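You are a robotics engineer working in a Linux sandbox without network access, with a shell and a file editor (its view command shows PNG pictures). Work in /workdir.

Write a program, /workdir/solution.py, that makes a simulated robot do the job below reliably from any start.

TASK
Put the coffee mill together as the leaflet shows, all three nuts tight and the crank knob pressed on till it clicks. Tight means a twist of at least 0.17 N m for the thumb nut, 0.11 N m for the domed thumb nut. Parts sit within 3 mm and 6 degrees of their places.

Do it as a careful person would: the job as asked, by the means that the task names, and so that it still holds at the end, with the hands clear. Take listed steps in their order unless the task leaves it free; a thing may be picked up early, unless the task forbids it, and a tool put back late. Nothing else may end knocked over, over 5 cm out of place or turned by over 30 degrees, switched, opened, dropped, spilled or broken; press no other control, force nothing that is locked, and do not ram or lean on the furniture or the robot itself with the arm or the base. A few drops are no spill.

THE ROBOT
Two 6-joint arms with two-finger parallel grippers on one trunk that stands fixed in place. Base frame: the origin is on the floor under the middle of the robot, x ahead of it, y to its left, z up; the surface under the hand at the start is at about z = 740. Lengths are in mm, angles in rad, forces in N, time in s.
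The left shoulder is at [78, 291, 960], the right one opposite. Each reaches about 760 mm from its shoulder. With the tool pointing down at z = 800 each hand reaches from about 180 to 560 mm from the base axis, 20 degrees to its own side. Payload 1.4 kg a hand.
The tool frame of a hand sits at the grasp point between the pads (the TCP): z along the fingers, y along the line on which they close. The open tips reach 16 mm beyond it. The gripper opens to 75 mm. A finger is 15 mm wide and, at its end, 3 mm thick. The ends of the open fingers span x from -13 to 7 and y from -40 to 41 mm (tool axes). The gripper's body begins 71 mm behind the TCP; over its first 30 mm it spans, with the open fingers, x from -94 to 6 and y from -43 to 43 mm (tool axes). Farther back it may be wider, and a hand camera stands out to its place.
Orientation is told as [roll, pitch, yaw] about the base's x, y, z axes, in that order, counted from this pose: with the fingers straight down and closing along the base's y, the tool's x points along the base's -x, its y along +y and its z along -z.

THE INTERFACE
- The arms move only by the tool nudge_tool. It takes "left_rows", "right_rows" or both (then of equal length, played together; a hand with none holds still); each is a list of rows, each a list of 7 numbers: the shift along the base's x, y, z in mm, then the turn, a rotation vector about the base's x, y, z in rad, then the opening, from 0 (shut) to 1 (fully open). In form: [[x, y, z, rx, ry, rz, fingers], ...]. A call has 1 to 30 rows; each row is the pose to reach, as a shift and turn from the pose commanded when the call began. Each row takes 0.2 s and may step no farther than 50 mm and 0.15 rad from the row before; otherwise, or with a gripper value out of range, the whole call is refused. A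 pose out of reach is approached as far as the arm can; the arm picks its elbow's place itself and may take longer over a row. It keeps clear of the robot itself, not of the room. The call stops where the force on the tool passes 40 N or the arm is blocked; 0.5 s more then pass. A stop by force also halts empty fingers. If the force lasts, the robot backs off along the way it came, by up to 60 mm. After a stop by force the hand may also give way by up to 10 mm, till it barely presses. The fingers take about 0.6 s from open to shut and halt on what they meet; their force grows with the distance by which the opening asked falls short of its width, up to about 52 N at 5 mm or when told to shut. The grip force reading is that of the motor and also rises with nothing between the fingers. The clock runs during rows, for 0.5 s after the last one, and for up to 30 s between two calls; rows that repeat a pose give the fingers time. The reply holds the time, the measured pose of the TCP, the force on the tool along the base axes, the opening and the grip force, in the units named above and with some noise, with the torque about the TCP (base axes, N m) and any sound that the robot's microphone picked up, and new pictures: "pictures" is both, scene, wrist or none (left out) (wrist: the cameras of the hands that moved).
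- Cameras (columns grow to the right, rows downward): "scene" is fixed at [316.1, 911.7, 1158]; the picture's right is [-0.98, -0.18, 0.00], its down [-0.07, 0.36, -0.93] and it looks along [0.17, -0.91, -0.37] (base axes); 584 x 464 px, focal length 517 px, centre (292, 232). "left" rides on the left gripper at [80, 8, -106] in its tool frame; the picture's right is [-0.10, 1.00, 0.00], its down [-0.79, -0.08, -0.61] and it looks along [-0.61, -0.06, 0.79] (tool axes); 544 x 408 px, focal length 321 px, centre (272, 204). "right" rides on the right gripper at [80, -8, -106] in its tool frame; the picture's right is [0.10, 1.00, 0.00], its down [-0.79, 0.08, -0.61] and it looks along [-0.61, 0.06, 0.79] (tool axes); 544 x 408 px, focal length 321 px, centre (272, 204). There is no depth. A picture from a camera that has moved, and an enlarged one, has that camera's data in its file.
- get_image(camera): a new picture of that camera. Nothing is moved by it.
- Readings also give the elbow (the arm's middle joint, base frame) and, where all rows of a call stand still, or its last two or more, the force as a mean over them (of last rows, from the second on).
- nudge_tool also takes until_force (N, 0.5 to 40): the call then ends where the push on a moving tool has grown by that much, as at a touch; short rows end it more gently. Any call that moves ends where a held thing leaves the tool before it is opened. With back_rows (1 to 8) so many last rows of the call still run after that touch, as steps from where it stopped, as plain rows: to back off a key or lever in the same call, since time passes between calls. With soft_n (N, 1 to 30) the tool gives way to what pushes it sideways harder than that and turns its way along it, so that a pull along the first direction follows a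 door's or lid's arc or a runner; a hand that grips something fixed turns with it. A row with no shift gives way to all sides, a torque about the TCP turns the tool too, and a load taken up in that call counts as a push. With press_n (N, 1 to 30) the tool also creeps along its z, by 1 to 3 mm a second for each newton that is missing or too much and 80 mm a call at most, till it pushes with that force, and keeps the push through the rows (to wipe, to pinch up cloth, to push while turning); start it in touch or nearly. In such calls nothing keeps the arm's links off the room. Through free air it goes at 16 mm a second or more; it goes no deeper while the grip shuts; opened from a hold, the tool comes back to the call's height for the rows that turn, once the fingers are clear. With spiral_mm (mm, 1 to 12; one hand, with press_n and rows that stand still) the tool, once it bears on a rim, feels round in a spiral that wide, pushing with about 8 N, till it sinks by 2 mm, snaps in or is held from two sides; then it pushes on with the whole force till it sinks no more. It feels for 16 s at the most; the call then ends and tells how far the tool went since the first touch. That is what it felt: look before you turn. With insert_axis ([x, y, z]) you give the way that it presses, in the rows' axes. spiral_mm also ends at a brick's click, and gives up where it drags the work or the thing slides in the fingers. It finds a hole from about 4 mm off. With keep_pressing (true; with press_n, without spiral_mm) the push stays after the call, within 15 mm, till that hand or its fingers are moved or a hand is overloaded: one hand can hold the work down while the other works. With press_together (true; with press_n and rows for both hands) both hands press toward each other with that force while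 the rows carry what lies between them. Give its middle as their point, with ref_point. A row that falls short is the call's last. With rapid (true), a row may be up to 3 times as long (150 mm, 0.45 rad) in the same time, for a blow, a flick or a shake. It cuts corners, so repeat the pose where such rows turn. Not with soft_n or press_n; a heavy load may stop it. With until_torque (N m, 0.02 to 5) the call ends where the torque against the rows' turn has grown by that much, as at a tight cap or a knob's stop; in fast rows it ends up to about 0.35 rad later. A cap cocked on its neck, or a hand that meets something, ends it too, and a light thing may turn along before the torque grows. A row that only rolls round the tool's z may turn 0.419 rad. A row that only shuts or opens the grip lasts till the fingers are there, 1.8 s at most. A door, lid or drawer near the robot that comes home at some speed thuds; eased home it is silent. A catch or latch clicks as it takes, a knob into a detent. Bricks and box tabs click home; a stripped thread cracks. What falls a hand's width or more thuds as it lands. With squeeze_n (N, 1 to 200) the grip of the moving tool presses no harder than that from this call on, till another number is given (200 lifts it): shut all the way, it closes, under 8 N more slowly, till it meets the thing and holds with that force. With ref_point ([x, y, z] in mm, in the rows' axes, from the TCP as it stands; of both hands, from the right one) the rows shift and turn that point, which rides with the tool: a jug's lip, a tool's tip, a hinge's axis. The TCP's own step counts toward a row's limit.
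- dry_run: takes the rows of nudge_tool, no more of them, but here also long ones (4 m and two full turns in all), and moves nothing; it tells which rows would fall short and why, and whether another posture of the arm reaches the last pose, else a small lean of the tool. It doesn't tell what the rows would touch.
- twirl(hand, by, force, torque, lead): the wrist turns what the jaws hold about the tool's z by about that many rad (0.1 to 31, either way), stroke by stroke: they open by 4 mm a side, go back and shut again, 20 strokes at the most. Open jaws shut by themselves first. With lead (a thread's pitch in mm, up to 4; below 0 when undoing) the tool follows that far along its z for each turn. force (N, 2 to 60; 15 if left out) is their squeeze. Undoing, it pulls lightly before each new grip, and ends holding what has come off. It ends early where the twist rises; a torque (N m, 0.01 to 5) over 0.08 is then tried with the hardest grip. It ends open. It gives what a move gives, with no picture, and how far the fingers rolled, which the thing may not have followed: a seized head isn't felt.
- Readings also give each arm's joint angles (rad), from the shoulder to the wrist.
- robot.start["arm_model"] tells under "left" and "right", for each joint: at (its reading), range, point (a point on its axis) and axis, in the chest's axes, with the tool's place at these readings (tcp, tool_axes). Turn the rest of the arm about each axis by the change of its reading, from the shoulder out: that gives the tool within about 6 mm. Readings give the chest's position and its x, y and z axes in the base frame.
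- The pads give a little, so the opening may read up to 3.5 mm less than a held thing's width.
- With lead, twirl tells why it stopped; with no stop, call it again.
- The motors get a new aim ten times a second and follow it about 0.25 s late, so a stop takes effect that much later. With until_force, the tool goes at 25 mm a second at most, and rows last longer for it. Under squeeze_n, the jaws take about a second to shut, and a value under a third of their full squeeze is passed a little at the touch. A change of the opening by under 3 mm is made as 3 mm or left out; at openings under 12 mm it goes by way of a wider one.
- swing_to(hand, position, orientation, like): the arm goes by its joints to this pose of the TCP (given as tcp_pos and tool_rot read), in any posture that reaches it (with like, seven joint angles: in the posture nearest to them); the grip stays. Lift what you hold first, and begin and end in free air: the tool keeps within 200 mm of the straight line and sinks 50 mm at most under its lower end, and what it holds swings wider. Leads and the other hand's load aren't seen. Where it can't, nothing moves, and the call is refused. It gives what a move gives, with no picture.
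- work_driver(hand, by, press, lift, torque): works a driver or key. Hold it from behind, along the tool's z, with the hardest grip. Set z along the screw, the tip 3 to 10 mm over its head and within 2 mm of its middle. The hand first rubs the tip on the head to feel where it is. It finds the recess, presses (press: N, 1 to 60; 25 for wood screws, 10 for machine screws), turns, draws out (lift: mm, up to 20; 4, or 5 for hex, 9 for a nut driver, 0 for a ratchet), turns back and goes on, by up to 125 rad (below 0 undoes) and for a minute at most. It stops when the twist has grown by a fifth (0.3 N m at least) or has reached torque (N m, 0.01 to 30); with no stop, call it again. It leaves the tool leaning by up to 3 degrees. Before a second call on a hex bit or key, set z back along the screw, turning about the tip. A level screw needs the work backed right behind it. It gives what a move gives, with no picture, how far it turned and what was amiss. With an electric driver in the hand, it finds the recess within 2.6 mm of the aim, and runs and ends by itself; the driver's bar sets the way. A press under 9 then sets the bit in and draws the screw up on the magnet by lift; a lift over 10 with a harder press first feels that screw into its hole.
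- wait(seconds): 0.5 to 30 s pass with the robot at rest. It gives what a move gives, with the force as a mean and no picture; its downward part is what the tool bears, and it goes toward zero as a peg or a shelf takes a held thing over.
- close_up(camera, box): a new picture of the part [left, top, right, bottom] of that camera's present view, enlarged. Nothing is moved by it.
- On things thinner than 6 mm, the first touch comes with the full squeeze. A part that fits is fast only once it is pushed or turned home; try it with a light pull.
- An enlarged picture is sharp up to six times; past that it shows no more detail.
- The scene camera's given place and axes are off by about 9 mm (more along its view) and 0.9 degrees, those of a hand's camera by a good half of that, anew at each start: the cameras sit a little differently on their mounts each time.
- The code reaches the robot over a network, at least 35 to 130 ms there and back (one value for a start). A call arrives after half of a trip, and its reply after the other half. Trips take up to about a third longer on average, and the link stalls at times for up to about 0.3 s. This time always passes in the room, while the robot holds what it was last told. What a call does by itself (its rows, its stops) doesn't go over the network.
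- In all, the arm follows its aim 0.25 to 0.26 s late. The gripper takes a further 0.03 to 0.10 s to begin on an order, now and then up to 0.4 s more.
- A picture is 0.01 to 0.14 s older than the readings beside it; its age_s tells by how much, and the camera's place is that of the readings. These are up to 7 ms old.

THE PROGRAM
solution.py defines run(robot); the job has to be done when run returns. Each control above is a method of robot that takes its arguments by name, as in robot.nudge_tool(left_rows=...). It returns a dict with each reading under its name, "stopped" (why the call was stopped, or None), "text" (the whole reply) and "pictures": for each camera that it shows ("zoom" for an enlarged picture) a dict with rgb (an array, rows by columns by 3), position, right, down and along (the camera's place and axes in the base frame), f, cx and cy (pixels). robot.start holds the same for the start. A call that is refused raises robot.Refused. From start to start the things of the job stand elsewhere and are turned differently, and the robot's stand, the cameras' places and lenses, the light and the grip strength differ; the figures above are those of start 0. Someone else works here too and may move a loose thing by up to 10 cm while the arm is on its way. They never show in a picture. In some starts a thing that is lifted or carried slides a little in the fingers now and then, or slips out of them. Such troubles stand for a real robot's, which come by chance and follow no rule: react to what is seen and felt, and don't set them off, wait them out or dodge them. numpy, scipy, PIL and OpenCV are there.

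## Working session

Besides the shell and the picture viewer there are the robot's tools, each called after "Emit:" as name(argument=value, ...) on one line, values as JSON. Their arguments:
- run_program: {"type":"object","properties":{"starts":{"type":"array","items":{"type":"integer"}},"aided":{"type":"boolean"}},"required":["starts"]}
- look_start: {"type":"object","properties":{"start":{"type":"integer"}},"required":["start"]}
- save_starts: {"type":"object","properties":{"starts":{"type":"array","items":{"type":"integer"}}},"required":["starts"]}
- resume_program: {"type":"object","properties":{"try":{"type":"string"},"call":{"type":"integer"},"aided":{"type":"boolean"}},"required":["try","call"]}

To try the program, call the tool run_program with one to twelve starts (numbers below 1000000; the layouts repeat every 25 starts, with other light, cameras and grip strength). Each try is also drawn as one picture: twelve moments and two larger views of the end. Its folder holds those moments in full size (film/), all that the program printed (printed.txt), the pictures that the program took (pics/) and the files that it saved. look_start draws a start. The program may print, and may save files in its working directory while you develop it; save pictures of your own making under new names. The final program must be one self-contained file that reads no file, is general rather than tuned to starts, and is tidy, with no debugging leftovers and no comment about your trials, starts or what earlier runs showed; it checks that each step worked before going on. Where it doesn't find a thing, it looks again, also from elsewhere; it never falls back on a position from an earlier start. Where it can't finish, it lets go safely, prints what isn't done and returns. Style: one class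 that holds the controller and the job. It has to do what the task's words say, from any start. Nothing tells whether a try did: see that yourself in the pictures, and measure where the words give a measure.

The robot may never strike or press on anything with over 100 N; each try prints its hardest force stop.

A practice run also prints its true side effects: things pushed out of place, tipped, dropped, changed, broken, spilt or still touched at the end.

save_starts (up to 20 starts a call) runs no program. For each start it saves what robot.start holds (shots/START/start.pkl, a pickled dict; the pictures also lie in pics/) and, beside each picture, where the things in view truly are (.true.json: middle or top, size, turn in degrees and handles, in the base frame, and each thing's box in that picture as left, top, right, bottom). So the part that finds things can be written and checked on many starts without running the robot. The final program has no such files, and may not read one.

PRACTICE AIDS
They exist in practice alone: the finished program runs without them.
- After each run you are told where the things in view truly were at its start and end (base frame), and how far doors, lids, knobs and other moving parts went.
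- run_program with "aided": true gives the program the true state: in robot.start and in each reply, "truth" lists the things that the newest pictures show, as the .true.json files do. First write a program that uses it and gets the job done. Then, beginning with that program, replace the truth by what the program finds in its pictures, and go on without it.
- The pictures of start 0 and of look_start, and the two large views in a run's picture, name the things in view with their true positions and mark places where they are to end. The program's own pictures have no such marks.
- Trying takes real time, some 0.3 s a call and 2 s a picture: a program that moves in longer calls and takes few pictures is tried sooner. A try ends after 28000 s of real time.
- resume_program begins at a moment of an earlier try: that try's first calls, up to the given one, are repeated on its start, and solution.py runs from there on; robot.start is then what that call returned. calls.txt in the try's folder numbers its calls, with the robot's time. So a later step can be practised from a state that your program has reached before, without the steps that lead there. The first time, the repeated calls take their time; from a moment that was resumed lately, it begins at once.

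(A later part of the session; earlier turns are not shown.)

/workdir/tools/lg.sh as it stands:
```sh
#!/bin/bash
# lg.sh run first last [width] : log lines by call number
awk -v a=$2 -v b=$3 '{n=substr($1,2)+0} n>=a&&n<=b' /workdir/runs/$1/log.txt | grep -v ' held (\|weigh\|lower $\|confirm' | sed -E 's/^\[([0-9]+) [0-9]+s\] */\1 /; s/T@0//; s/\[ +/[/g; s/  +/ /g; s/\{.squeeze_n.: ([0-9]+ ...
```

```bash
cd /workdir; tools/lg.sh 049_start126 1290 1500 190 | cut -c1-190 | head -50; for r in 130 147 148 138; do echo == $r; grep -B3 SETBACK runs/049_start$r/log.txt | cut -c1-175 | grep -v 'arrive\|^--\|!!' | head -14; done
```

```text
[4.5 4.7 3.4]1290 lower -> False
1292 see r knob* 0.54/250 (329.6,44.8,946.1 y13.3 t3.0,-4.4) (331,50,936 y-63 t131)
1293 see r case 0.73/1641 (355.9,135.9,742.3 y-116.8 t-0.0,-0.5) (352,138,740 y-116 t0)
1294 see r spindle 0.68/1026 (355.1,133.9,802.8 y-103.0 t-0.0,-0.2) (351,138,800 y-12 t1)
1295 scan r crank ('(352.1,130.2,910.4 y-103.5 t3.8,-4.4)', array([5.1, -2.4, 108.1])) (342,96,896 y-102 t5)
1295 slide_on [-0.3 1. -0. ] (331,44,978 y28 p12)
[1.4 -3. -2.8][1.9 -2.8 -4.9][1.8 -2.8 -7. ][-1.3 4.8 -5.4][-0.6 4.3 -11.2]1303 slide_on -> True
[1.7 3.1 1.4]1304 lower -> True
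1305 see r knob* 0.68/209 (335.7,45.0,912.0 y16.5 t2.2,-4.1) (331,56,905 y-55 t133)
1305 unshifted -> False
1307 see r knob* 0.61/196 (335.3,43.3,949.1 y16.3 t0.4,-1.4) (333,50,940 y-55 t134)
1308 see r case 0.68/1576 (356.6,135.6,741.6 y-117.0 t-0.3,-0.2) (352,138,740 y-116 t0)
1309 see r spindle 0.53/888 (355.5,134.2,802.4 y-104.2 t-0.4,-0.2) (351,137,800 y-8 t1)
1310 scan r crank ('(353.0,132.0,907.9 y-98.9 t-1.0,-5.1)', array([3.4, -1.8, 106.3])) (344,95,896 y-98 t5)
1310 slide_on [-0.3 1. -0. ] (334,44,981 y32 p7)
[0.8 -3.4 -3.2][0.9 -4. -3.5][-0.2 -3.8 -6.2][-0.9 4.7 -6.3][1.4 8.6 -9.3]1318 slide_on -> True
[5.4 7.1 4. ][5.5 6.6 4. ][4.7 4.7 5.3]1321 lower -> False
1323 see r knob* 0.65/215 (337.5,43.6,944.7 y21.0 t0.3,-5.0) (335,50,934 y-51 t129)
1324 see r case 0.73/1559 (357.1,134.4,742.0 y-117.0 t-0.4,-0.2) (352,138,740 y-116 t0)
1325 see r spindle 0.64/901 (356.2,132.9,802.2 y-99.9 t-0.3,-0.0) (351,137,800 y-9 t1)
1326 scan r crank ('(358.1,135.9,904.1 y-99.1 t-8.8,-8.2)', array([-2.3, 1.8, 102.1])) (344,95,896 y-99 t5)
1326 slide_on [-0.3 1. -0. ] (336,44,976 y36 p8)
[1.2 -3.3 -1. ][1. -3.4 -1.6][-3.8 0.1 -0.9][-1.2 -2.5 -1. ]1333 slide_on -> False
1335 see r knob* 0.74/186 (339.9,45.8,929.9 y20.8 t-8.8,-5.4) (326,49,926 y-51 t129)
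1336 see r case 0.72/1545 (357.1,134.2,741.7 y-116.9 t-0.3,-0.2) (352,138,740 y-116 t0)
1337 see r spindle 0.70/740 (356.8,134.2,800.8 y-99.5 t-0.2,-0.4) (351,137,800 y-10 t1)
1338 scan r crank ('(354.9,131.9,905.1 y-100.5 t-1.6,-5.0)', array([1.9, -1.2, 103.4])) (343,95,896 y-100 t5)
1338 SETBACK knob the right hand cannot reach its goal < finish_part fit enter go
1339 grip r 200 32.5 (327,44,968 y37 p9)
1340 grip r 200 32.5 (327,44,968 y37 p9)
1340 set_down (542.6,-165.7,740.6 y0.0 t0.0,0.0)
1341 grip r 200 32.5 (327,44,968 y37 p9)
1341 set_down (542.6,-165.7,740.6 y0.0 t0.0,0.0)
1343 see r knob* 0.70/168 (525.2,-177.4,782.0 y-0.8 t-2.8,1.4) (520,-170,779 y-63 t136)
1344 grip r 200 32.5 (519,-173,819 y15 p2)
1345 set_down (542.6,-165.7,740.6 y0.0 t0.0,0.0)
1346 grip r 200 32.5 (519,-175,819 y15 p2)
1346 set_down (542.6,-165.7,740.6 y0.0 t0.0,0.0)
1348 see r knob* 0.69/191 (522.1,-170.6,777.5 y0.2 t-2.2,2.2) (518,-161,774 y-62 t139)
1349 grip r 200 32.5 (517,-169,815 y16 p4)
1350 set_down (542.6,-165.7,740.6 y0.0 t0.0,0.0)
1350 tidy_up 
1351 grip r 200 32.5 (517,-170,810 y16 p4)
1351 set_down (542.6,-165.7,740.6 y0.0 t0.0,0.0)
1352 grip r 200 32.5 (517,-170,810 y16 p4)
1352 set_down (542.6,-165.7,740.6 y0.0 t0.0,0.0)
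1353 let_go (512,-168,774 y16 p5)
1357 END cpu 416
1358 case(352,138,740 y-116 t0) drawerT@0(323,151,750 y-116 t0) ringT@0(352,138,818 y108 t0) spindleT@0(351,137,800 y-10 t1) hopperT@0(351,138,830 y-116 t0) lidT@0(351,137,864 y79 t0) bushT@
== 130
[541 983s]  see l crank* 0.79/489 d [-1.4 -0.1 -0.2 -2.2  0.5  0.9] (376.6,386.9,787.1 y2.0 t0.4,2.0) T@0(405,396,784 y4 t0)
[541 983s]  held (376.6,386.9,787.1 y2.0 t0.4,2.0)
[542 986s] SETBACK crank stopped in row 3 (left hand): the held thing left the tool; the commanded pose is now the measured one < finish_part fit travel drive send
[651 1194s] slide_on -> True
[651 1194s] lower 
[652 1195s]  at [-2.2  7.5 20.2]
[652 1195s] SETBACK crank the left hand cannot reach its goal < finish_part fit lower follow follow
== 147
[656 1210s]  rise -> -2.1
[656 1210s] ===== dome cpu 239
[656 1210s] pick left dome (488,3,760 y-15 p25)
[656 1210s] SETBACK dome no clear way for the left hand < finish_part fit fetch pick travel
[790 1476s]  weigh knob 0.1 miss [-1.7 -1.6 -4.2  9.1 -3.8  3.1] perN [-0.  -4.7 -3.  -0.2 -0.2  0.1]
[791 1476s]  see l knob* 0.84/182 d [ 2.5 -5.5 -2.1 -8.5 -2.5 -0. ] (239.7,-65.2,785.3 y0.1 t-2.7,8.8) T@0(237,-56,784 y-116 t0)
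[791 1476s]  held (239.7,-65.2,785.3 y0.1 t-2.7,8.8)
[791 1476s] SETBACK knob no clear way for the left hand < finish_part fit travel
== 148
[445 836s] ===== bush cpu 157
[445 836s] pick left bush (231,371,758 y-15 p0)
[447 844s]  review bush 0.15/66 (230.5,371.1,740.0 y0.0 t0.0,0.0) T@0(216,375,740 y147 t0)
[447 844s] SETBACK bush something has been moved < finish_part fit fetch pick review
[457 867s]  find bush 155  (230.0,370.0,740.0 y0.0 t0.0,0.0) T@0(216,375,740 y147 t0)
[457 867s] pick left bush (231,370,758 y-15 p0)
[460 872s]  see l bush 0.24/331 d [ 3.2  2.9  0.  -0.   0.   0. ] (233.2,372.9,740.0 y0.0 t0.0,0.0) T@0(216,375,740 y147 t0)
[460 872s] SETBACK bush the bush is not where it was < finish_part fit fetch pick locate
[470 896s]  find bush 145  (230.0,372.0,740.0 y0.0 t0.0,0.0) T@0(216,375,740 y147 t0)
[470 896s] pick left bush (231,372,758 y-15 p0)
[473 901s]  see l bush 0.29/333 d [ 3.6  1.7 -0.2 -0.   0.   0. ] (233.6,373.7,739.8 y0.0 t0.0,0.0) T@0(216,375,740 y147 t0)
[473 901s] SETBACK bush the bush is not where it was < finish_part fit fetch pick locate
== 138
[178 356s]  at [ 1.4 -2.   4.6]
[178 356s] lower -> False
[179 358s] weigh ring 1.4 miss [ 0.1 -5.4  2.2  1.2 -3.2 -2.6] perN [-0.  -4.3 -2.7  0.7  0.1 -0. ]
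[179 358s] SETBACK ring the ring does not go on < finish_part fit
```

```bash
cd /workdir; wc -l src/*.py; cat src/a_geom.py src/b_arm.py
```

```text
   258 src/a_geom.py
   156 src/b_arm.py
   227 src/c_vis.py
   174 src/c_wfind.py
   131 src/c_xgrip.py
   215 src/d_core.py
   133 src/dev.py
   118 src/e_plan.py
   276 src/f_find.py
   355 src/g_carry.py
   394 src/h_fit.py
    96 src/i_job.py
  2533 total
"""Put the coffee mill together.

The parts are found by fitting their outlines to the hand cameras' pictures, and the same
pictures calibrate the arms.  Lengths are in mm, angles in rad, poses are 4 x 4 matrices.
"""
import contextlib
import copy
import functools
import itertools
import math

import cv2
import numpy as np
from scipy.spatial import ConvexHull, cKDTree
from scipy.spatial.transform import Rotation

TABLE = 740.0
DEG = math.pi / 180


class Record:
    """Named values that belong together."""

    def __init__(self, **values):
        vars(self).update(values)


# ---------------------------------------------------------------- poses

def shift(x=0.0, y=0.0, z=0.0):
    pose = np.eye(4)
    pose[:3, 3] = x, y, z
    return pose


def turn(axis, angle):
    """A turn about the x, y or z axis (0, 1 or 2)."""
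    i, j = (axis + 1) % 3, (axis + 2) % 3
    pose = np.eye(4)
    pose[i, i] = pose[j, j] = math.cos(angle)
    pose[j, i] = math.sin(angle)
    pose[i, j] = -pose[j, i]
    return pose


def placed(position, rotation):
    pose = shift(*position)
    pose[:3, :3] = rotation
    return pose


def standing(x, y, z, yaw=0.0):
    return shift(x, y, z) @ turn(2, yaw)


def inverse(pose):
    return placed(-pose[:3, :3].T @ pose[:3, 3], pose[:3, :3].T)


def carry(pose, points):
    return np.asarray(points, float) @ pose[:3, :3].T + pose[:3, 3]


def displaced(pose, twist):
    """The pose after a shift and a turn about its own origin, both in the outer axes."""
    rotation = cv2.Rodrigues(np.array(twist[3:], float))[0]
    return placed(pose[:3, 3] + twist[:3], rotation @ pose[:3, :3])


def twist_between(start, end):
    rotation = Rotation.from_matrix(end[:3, :3] @ start[:3, :3].T).as_rotvec()
    return np.r_[end[:3, 3] - start[:3, 3], rotation]


def raised(pose, height):
    return shift(z=height) @ pose


def yaw_of(pose):
    return math.atan2(pose[1, 0] - pose[0, 1], pose[0, 0] + pose[1, 1])


def lean_of(pose):
    return math.acos(np.clip(pose[2, 2], -1, 1))


def upright(pose):
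    return standing(*pose[:3, 3], yaw_of(pose))


def wrapped(angle, period=2 * math.pi):
    return (angle + period / 2) % period - period / 2


def length(vector):
    return float(np.linalg.norm(vector))


def both_axes(rotation):
    """Turns twists, where the rotation turns vectors."""
    return np.kron(np.eye(2), rotation)


def pointing(yaw=0.0, pitch=0.0, roll=0.0):
    """A hand's orientation: fingers down at zero, swung away from the camera by pitch."""
    return turn(2, yaw) @ turn(1, -pitch) @ turn(0, roll) @ turn(1, math.pi)


def tool_pose(reply, side):
    rotation = Rotation.from_euler('xyz', reply[f'{side}_tool_rot']).as_matrix()
    return placed(reply[f'{side}_tcp_pos'], rotation) @ pointing()


def camera_pose(picture):
    axes = np.array([picture[name] for name in ('right', 'down', 'along')]).T
    return placed(picture['position'], Rotation.from_matrix(axes).as_matrix())


# ---------------------------------------------------------------- solids

def box(x0, x1, y0, y1, z0, z1):
    return Record(round=False, low=np.array([x0, y0, z0], float), high=np.array([x1, y1, z1], float))


def lathe(profile, frame=np.eye(4), rims=None):
    """A solid of revolution from (radius, z) pairs; rims names those that are sharp edges."""
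    r, z = np.array(profile, float).T
    return Record(round=True, r=r, z=z, frame=frame, rims=range(len(r)) if rims is None else rims)


def disc(radius, z0, z1, x=0.0, y=0.0):
    return lathe([(radius, z0), (radius, z1)], shift(x, y))


def inside(solid, points, margin):
    if not solid.round:
        return ((points > solid.low - margin) & (points < solid.high + margin)).all(-1)
    local = carry(inverse(solid.frame), points)
    z = local[..., 2]
    near = np.hypot(local[..., 0], local[..., 1]) < np.interp(z, solid.z, solid.r) + margin
    return near & (z > solid.z[0] - margin) & (z < solid.z[-1] + margin)


def filled(shape, points, margin=-0.15):
    result = np.zeros(points.shape[:-1], bool)
    for solid in shape.solids:
        result |= inside(solid, points, margin)
    for hole in shape.holes:
        result &= ~inside(hole, points, -margin)
    return result


def segment(a, b, step):
    """Points along a straight edge, and its direction at each."""
    size = length(b - a)
    count = round(size / step)
    share = (np.arange(count) + 0.5) / max(count, 1)
    return a + (b - a) * share[:, None], np.tile((b - a) / max(size, 1e-9), (count, 1))


def circle(radius, z, step):
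    angle = np.linspace(0, 2 * math.pi, max(12, int(2 * math.pi * radius / step)), endpoint=False)
    cos, sin = np.cos(angle), np.sin(angle)
    return np.c_[radius * cos, radius * sin, np.full(len(angle), z)], np.c_[-sin, cos, 0 * cos]


def solid_edges(solid, eye, step):
    """The sharp edges of a solid and, if an eye is given, its contours as seen from there."""
    if not solid.round:
        corners = [np.array(c) for c in itertools.product(*zip(solid.low, solid.high))]
        return [segment(a, b, step) for a, b in itertools.combinations(corners, 2) if (a != b).sum() == 1]
    r, z = solid.r, solid.z
    found = [circle(r[i], z[i], step) for i in solid.rims]
    if eye is not None:
        eye = carry(inverse(solid.frame), eye)
        for i in np.flatnonzero(np.diff(z) > 0.5):
            cos = (r[i] + (r[i + 1] - r[i]) / (z[i + 1] - z[i]) * (eye[2] - z[i])) / (length(eye[:2]) + 1e-6)
            for side in (-1, 1) if abs(cos) < 1 else ():
                angle = math.atan2(eye[1], eye[0]) + side * math.acos(cos)
                out = np.array([math.cos(angle), math.sin(angle)])
                found.append(segment(np.r_[out * r[i], z[i]], np.r_[out * r[i + 1], z[i + 1]], step))
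    return [(carry(solid.frame, p), d @ solid.frame[:3, :3].T) for p, d in found]


def shape_edges(shape, eye, step):
    found = [e for s in shape.solids for e in solid_edges(s, eye, step)]
    found += [e for s in shape.holes for e in solid_edges(s, None, step)]
    return np.concatenate([e[0] for e in found]), np.concatenate([e[1] for e in found])


def solid_skin(solid, step):
    """Points all over the surface of a solid."""
    def spread(a, b):
        return np.linspace(a, b, 2 + int(np.linalg.norm(np.subtract(b, a)) / step))
    if not solid.round:
        grid = np.stack(np.meshgrid(*map(spread, solid.low, solid.high)), -1).reshape(-1, 3)
        return grid[~inside(solid, grid, -0.01)]
    profile = np.c_[np.r_[0, solid.r, 0], np.r_[solid.z[0], solid.z, solid.z[-1]]]
    rings = [circle(r, z, step)[0] for a, b in zip(profile, profile[1:]) for r, z in spread(a, b)[1:]]
    return carry(solid.frame, np.concatenate(rings))


def make_shape(solids, holes=(), step=4.0):
    shape = Record(solids=list(solids), holes=list(holes))
    skin = np.concatenate([solid_skin(s, step) for s in shape.solids + shape.holes])
    shape.skin = skin[filled(shape, skin, 0.05)]
    shape.pieces = [points[ConvexHull(points).vertices] for points in (solid_skin(s, 6) for s in shape.solids)]
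    shape.low, shape.high = shape.skin.min(0), shape.skin.max(0)
    shape.middle = (shape.low + shape.high) / 2
    shape.reach = np.linalg.norm(shape.skin - shape.middle, axis=1).max() + 1
    corners = shape.skin[ConvexHull(shape.skin[:, :2]).vertices]
    shape.outline = np.concatenate([np.linspace(a, b, 1 + int(length(b - a) / 12), endpoint=False)
                                    for a, b in zip(corners, np.roll(corners, 1, 0))])
    return shape


# ---------------------------------------------------------------- the mill's parts

STUDS = [(52.5, 52.5), (-52.5, -52.5)]
FRONTWARD = shift(z=23) @ turn(0, math.pi / 2)
CRANK_ARM = 84.5
SHAPES = {
    'case': make_shape(
        [box(-73, 73, -73, 73, 0.2, 8.8), box(-65, 65, -65, 65, 8.8, 89), box(-25.5, 25.5, -65.3, -65, 58, 76)]
        + [disc(2.9, 89, 107.5, *stud) for stud in STUDS],
        [box(-30.4, 30.4, -65, 32, 8.8, 51), disc(22.5, 77, 89), disc(5.7, 58, 77)], step=5),
    'drawer': make_shape(
        [box(-29, 29, -33, 62, 0.3, 39.5), box(-35, 35, -40, -33, 0.3, 46.3),
         lathe([(3.7, 40), (3.7, 53.5)], FRONTWARD), lathe([(8.5, 53.5), (8.5, 61.7)], FRONTWARD)],
        [box(-25, 25, -33, 58.5, 4, 39.5)]),
    'ring': make_shape([disc(21.9, 0.3, 23.7)], [lathe([(14.4, 0.3), (14.4, 20.8), (17.5, 23.7)])]),
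    'spindle': make_shape(
        [disc(4.9, 0.3, 17), lathe([(13.7, 17), (7.5, 37.3)]), disc(4.9, 37.3, 102.5),
         box(-3.4, 3.4, -3.4, 3.4, 102.5, 113.2), disc(3, 113.2, 129.6)], step=3),
    'hopper': make_shape(
        [box(-63, 63, -63, 63, 0.2, 3.5), lathe([(26, 3.5), (38.3, 31), (38.4, 40.2)], rims=[0, 2])],
        [lathe([(21.7, 0.2), (35.2, 31), (35.3, 40.2)], rims=[0, 2])]
        + [disc(3.6, 0.2, 3.5, *stud) for stud in STUDS]),
    'nut': make_shape([disc(7.9, 0.3, 12.4), disc(11, 12.4, 23.7)], [disc(3.2, 0.3, 23.7)], step=3),
    'lid': make_shape([disc(30, 0.3, 5.6), disc(39.5, 5.6, 9.2), disc(10.9, 9.2, 22)], [disc(5.5, 0.3, 22)]),
    'bush': make_shape([disc(9, 0.5, 9.5)], [disc(5.55, 0.5, 9.5)], step=3),
    'wheel': make_shape([disc(18, 0.5, 7.5)], [disc(5.55, 0.5, 7.5)]),
    'crank': make_shape(
        [disc(10.8, 0.3, 10), box(8, 79, -5.5, 5.5, 0.3, 6), disc(8.9, 0.3, 6.3, CRANK_ARM),
         disc(3.9, 6.3, 20.8, CRANK_ARM)], [box(-3.8, 3.8, -3.8, 3.8, 0.3, 10)], step=3),
    'washer': make_shape([disc(10, 0.5, 2.5)], [disc(3.55, 0.5, 2.5)], step=3),
    'dome': make_shape(
        [disc(12, 0.3, 14.4), lathe([(9.4, 14.4), (8.2, 18.5), (5, 22), (0.1, 23)], rims=[0])], step=3),
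    'knob': make_shape(
        [lathe([(9.1, 0.3), (8.5, 7), (13.7, 14), (15.3, 20), (14.6, 26), (10.9, 31), (7.6, 33.2)],
               rims=[0, 6])], step=3),
    'block': make_shape([box(-25, 25, -76, 24, 0.3, 25), box(-3.5, 3.5, -67, -37, 25, 33)]),
    'rack': make_shape(
        [box(-127, 127, -44, 44, 0.3, 20)] + [disc(6, 20, 125 if x > 100 else 98, x, y)
                                              for x in range(-105, 106, 42) for y in (-22, 22)], step=7),
}


# ---------------------------------------------------------------- the arms

AXES = [2, 1, 1, 1, 0, 2]
SHOULDER = np.eye(6)[1]
LINKS = [shift(20, 0, 0), shift(0, 0, 264), shift(245, 0, 60), shift(0, 0, -74), np.eye(4),
         shift(-44, 0, -166.3) @ turn(1, math.pi)]
LOWEST = np.array([-2.5, -1.536, -1.536, -3.107, -1.536, -2.06])
HIGHEST = np.array([2.5, 2.059, 1.483, -0.035, 1.536, 2.06])
# How far a joint's aim must lead it, forward and backward, before friction lets it follow.
LEAD_UP = np.array([6, 13, 12.5, 9, 9.3, 6.6]) * 1e-3
LEAD_DOWN = np.array([6.3, 21, 14, 10, 6.6, 6]) * 1e-3
# The joints' stiffness, in N mm per rad.
STIFFNESS = np.array([80, 80, 80, 40, 10, 5]) * 1e3
# Backlash between a joint's reading and its link; gravity takes up most of it in the middle joints.
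PLAY = np.array([4, 0, 1, 1, 3, 2]) * 1e-3
# An arm's calibration: shift and tilt of its foot, zero of each joint, place of the camera.
CALIBRATION_MEAN = np.r_[0, 0, 0, 0, -0.015, np.zeros(12)]
CALIBRATION_SPREAD = np.r_[[6] * 3, [0.012] * 2, [0.03] * 6, [4.5] * 3, [0.005] * 3]
# A clearance beyond which more is of no use.
AMPLE = 24.0


def joint_frames(foot, angles):
    """The frame of each joint, and last that of the tool."""
    frames = [foot]
    for axis, angle, link in zip(AXES, angles, LINKS):
        frames.append(frames[-1] @ turn(axis, angle) @ link)
    return frames


def joint_angles(foot, tool, zeros=0.0):
    """The angles that put the tool at this pose, and how far their readings stay inside the range."""
    wrist = inverse(foot) @ tool @ inverse(LINKS[5])
    x, y, z = wrist[:3, 3]
    swing = math.atan2(y, x)
    r = turn(2, -swing) @ wrist
    pitch = math.atan2(r[0, 2], r[2, 2])
    out, up = math.hypot(x, y) - 20 + 74 * math.sin(pitch), z + 74 * math.cos(pitch)
    upper, fore, span = 264, math.hypot(245, 60), math.hypot(out, up)
    cos = (span ** 2 - upper ** 2 - fore ** 2) / (2 * upper * fore)
    bend = math.acos(max(-1, min(0.998, cos)))
    shoulder = math.atan2(out, up) - math.atan2(fore * math.sin(bend), upper + fore * math.cos(bend))
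    elbow = bend - math.atan2(245, 60)
    angles = np.array([swing, shoulder, elbow, pitch - shoulder - elbow,
                       -math.asin(max(-1, min(1, r[1, 2]))), math.atan2(r[1, 0], r[1, 1])])
    room = min((angles - zeros - LOWEST).min(), (HIGHEST + zeros - angles).min(), (upper + fore + 3 - span) / 100)
    return angles, room


def joint_effects(frames, point):
    """The twist of a point on the hand for a turn of each joint, as columns."""
    axes = np.array([f[:3, axis] for f, axis in zip(frames, AXES)])
    pivots = np.array([f[:3, 3] for f in frames[:6]])
    return np.r_[np.cross(axes, point - pivots).T, axes.T]


def rigid_effects(pivot, axes, point):
    """The twist of a point for shifts along, and turns about, axes through a pivot, as columns."""
    return np.block([[axes, np.cross(axes.T, point - pivot).T], [np.zeros((3, 3)), axes]])


def joint_leads(angles, way):
    """How far each aim must lead its joint; the shoulder's friction grows with the arm's reach."""
    reach = joint_frames(np.eye(4), angles)[4][:2, 3]
    return np.where(way > 0, LEAD_UP, -LEAD_DOWN) * np.r_[1, np.clip(length(reach) / 325, 0.75, 1.5), np.ones(4)]


def true_foot(arm):
    return displaced(arm.foot, np.r_[arm.calibration[:5], 0])


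def camera_mount(arm):
    return displaced(arm.mount, arm.calibration[11:])


def link_angles(arm, readings, push):
    return readings + arm.calibration[5:11] - PLAY * push


def body_distance(points):
    """The least distance from the points to what the robot keeps free round its platform and its arms' feet."""
    x, y, z = points[:, 0], np.abs(points[:, 1]), points[:, 2]
    platform = np.linalg.norm(np.maximum([x - 161, y - 430, z - 856], 0), axis=0)
    foot = np.linalg.norm(np.maximum([np.hypot(x - 60, y - 300) - 58, z - 973], 0), axis=0)
    return min(platform.min(), foot.min())


def behind_platform(points, eye):
    """Which of the points the edge of the robot's platform hides from the eye."""
    share = (838 - eye[2]) / np.minimum(points[..., 2] - eye[2], -1e-3)
    return (share > 0) & (share < 1) & (eye[0] + share * (points[..., 0] - eye[0]) < 172)


@functools.lru_cache(maxsize=None)
def hand_hulls(opening):
    """The hand as convex pieces in the tool frame: corner points and face planes of each."""
    def slab(x0, x1, y0, y1, z0, z1):
        return list(itertools.product((x0, x1), (y0, y1), (z0, z1)))
    # Sections of a finger: z, far edge, and thickness at the near and at the far edge.
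    sections = [(15.5, -4.5, 2.3, 2.3), (-12.7, -28, 7.5, 5), (-36, -50, 17, 8), (-49, -94, 23, 12),
                (-57, -94, 23, 23)]
    pieces = []
    for side in (-1, 1):
        for pair in zip(sections, sections[1:]):
            pieces.append([(x, side * (opening / 2 + w), z) for z, far, near_w, far_w in pair
                           for x, w in ((8, 0), (8, near_w), (far, 0), (far, far_w))])
    camera = [(x, y, z) for x, z in ((70, -115), (90, -98), (107, -120), (86, -137)) for y in (-23, 23)]
    pieces += [slab(-96, 8, -44, 44, -90, -57), slab(-94, -10, -35, 35, -200, -90),
               slab(-10, 0, -15, 15, -126, -98) + camera]
    return [Record(corners=np.array(p, float), planes=np.unique(ConvexHull(p).equations.round(5), axis=0))
            for p in pieces]


@functools.lru_cache(maxsize=None)
def hand_wires(opening, with_camera):
    """Points all over the hand."""
    return np.unique(np.concatenate([np.linspace(a, b, 5) for hull in hand_hulls(opening)[:None if with_camera else -1]
                                     for a, b in itertools.combinations(hull.corners, 2)]).round(), axis=0)


def within(points, corners, margin):
    """The points that lie in the box round the corners, widened by a margin."""
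    for axis, low, high in zip((2, 1, 0), corners.min(0)[::-1] - margin, corners.max(0)[::-1] + margin):
        points = points.compress((points[:, axis] > low) & (points[:, axis] < high), axis=0)
    return points


def crosses(start, end, cloud):
    """Whether the straight line between two points passes through the cloud."""
    near = within(cloud, np.array([start, end]), 4) - start
    return bool((np.linalg.norm(np.cross(near, end - start), axis=1) < 4 * length(end - start)).any())


def hull_distance(hulls, points):
    """The least distance, or a little less, from the pieces to any of the points; AMPLE at the most."""
    least = AMPLE
    for hull in hulls:
        near = within(points, hull.corners, least + 1)
        if len(near):
            least = min(least, max(0.0, (hull.planes[:, :3] @ near.T + hull.planes[:, 3:]).max(0).min()))
    return least


def behind_hulls(hulls, points, eye, margin):
    """Which of the points one of the pieces hides from the eye."""
    hidden = np.zeros(len(points), bool)
    for hull in hulls:
        at_point = points @ hull.planes[:, :3].T + hull.planes[:, 3] - margin
        rate = hull.planes[:, :3] @ eye + hull.planes[:, 3] - margin - at_point
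        crossing = -at_point / np.where(np.abs(rate) < 1e-9, 1e-9, rate)
        enter = np.where(rate < 0, crossing, 0).max(1)
        leave = np.where(rate >= 0, crossing, 1).min(1)
        hidden |= np.maximum(enter, 0) < np.minimum(leave, 1)
    return hidden
```

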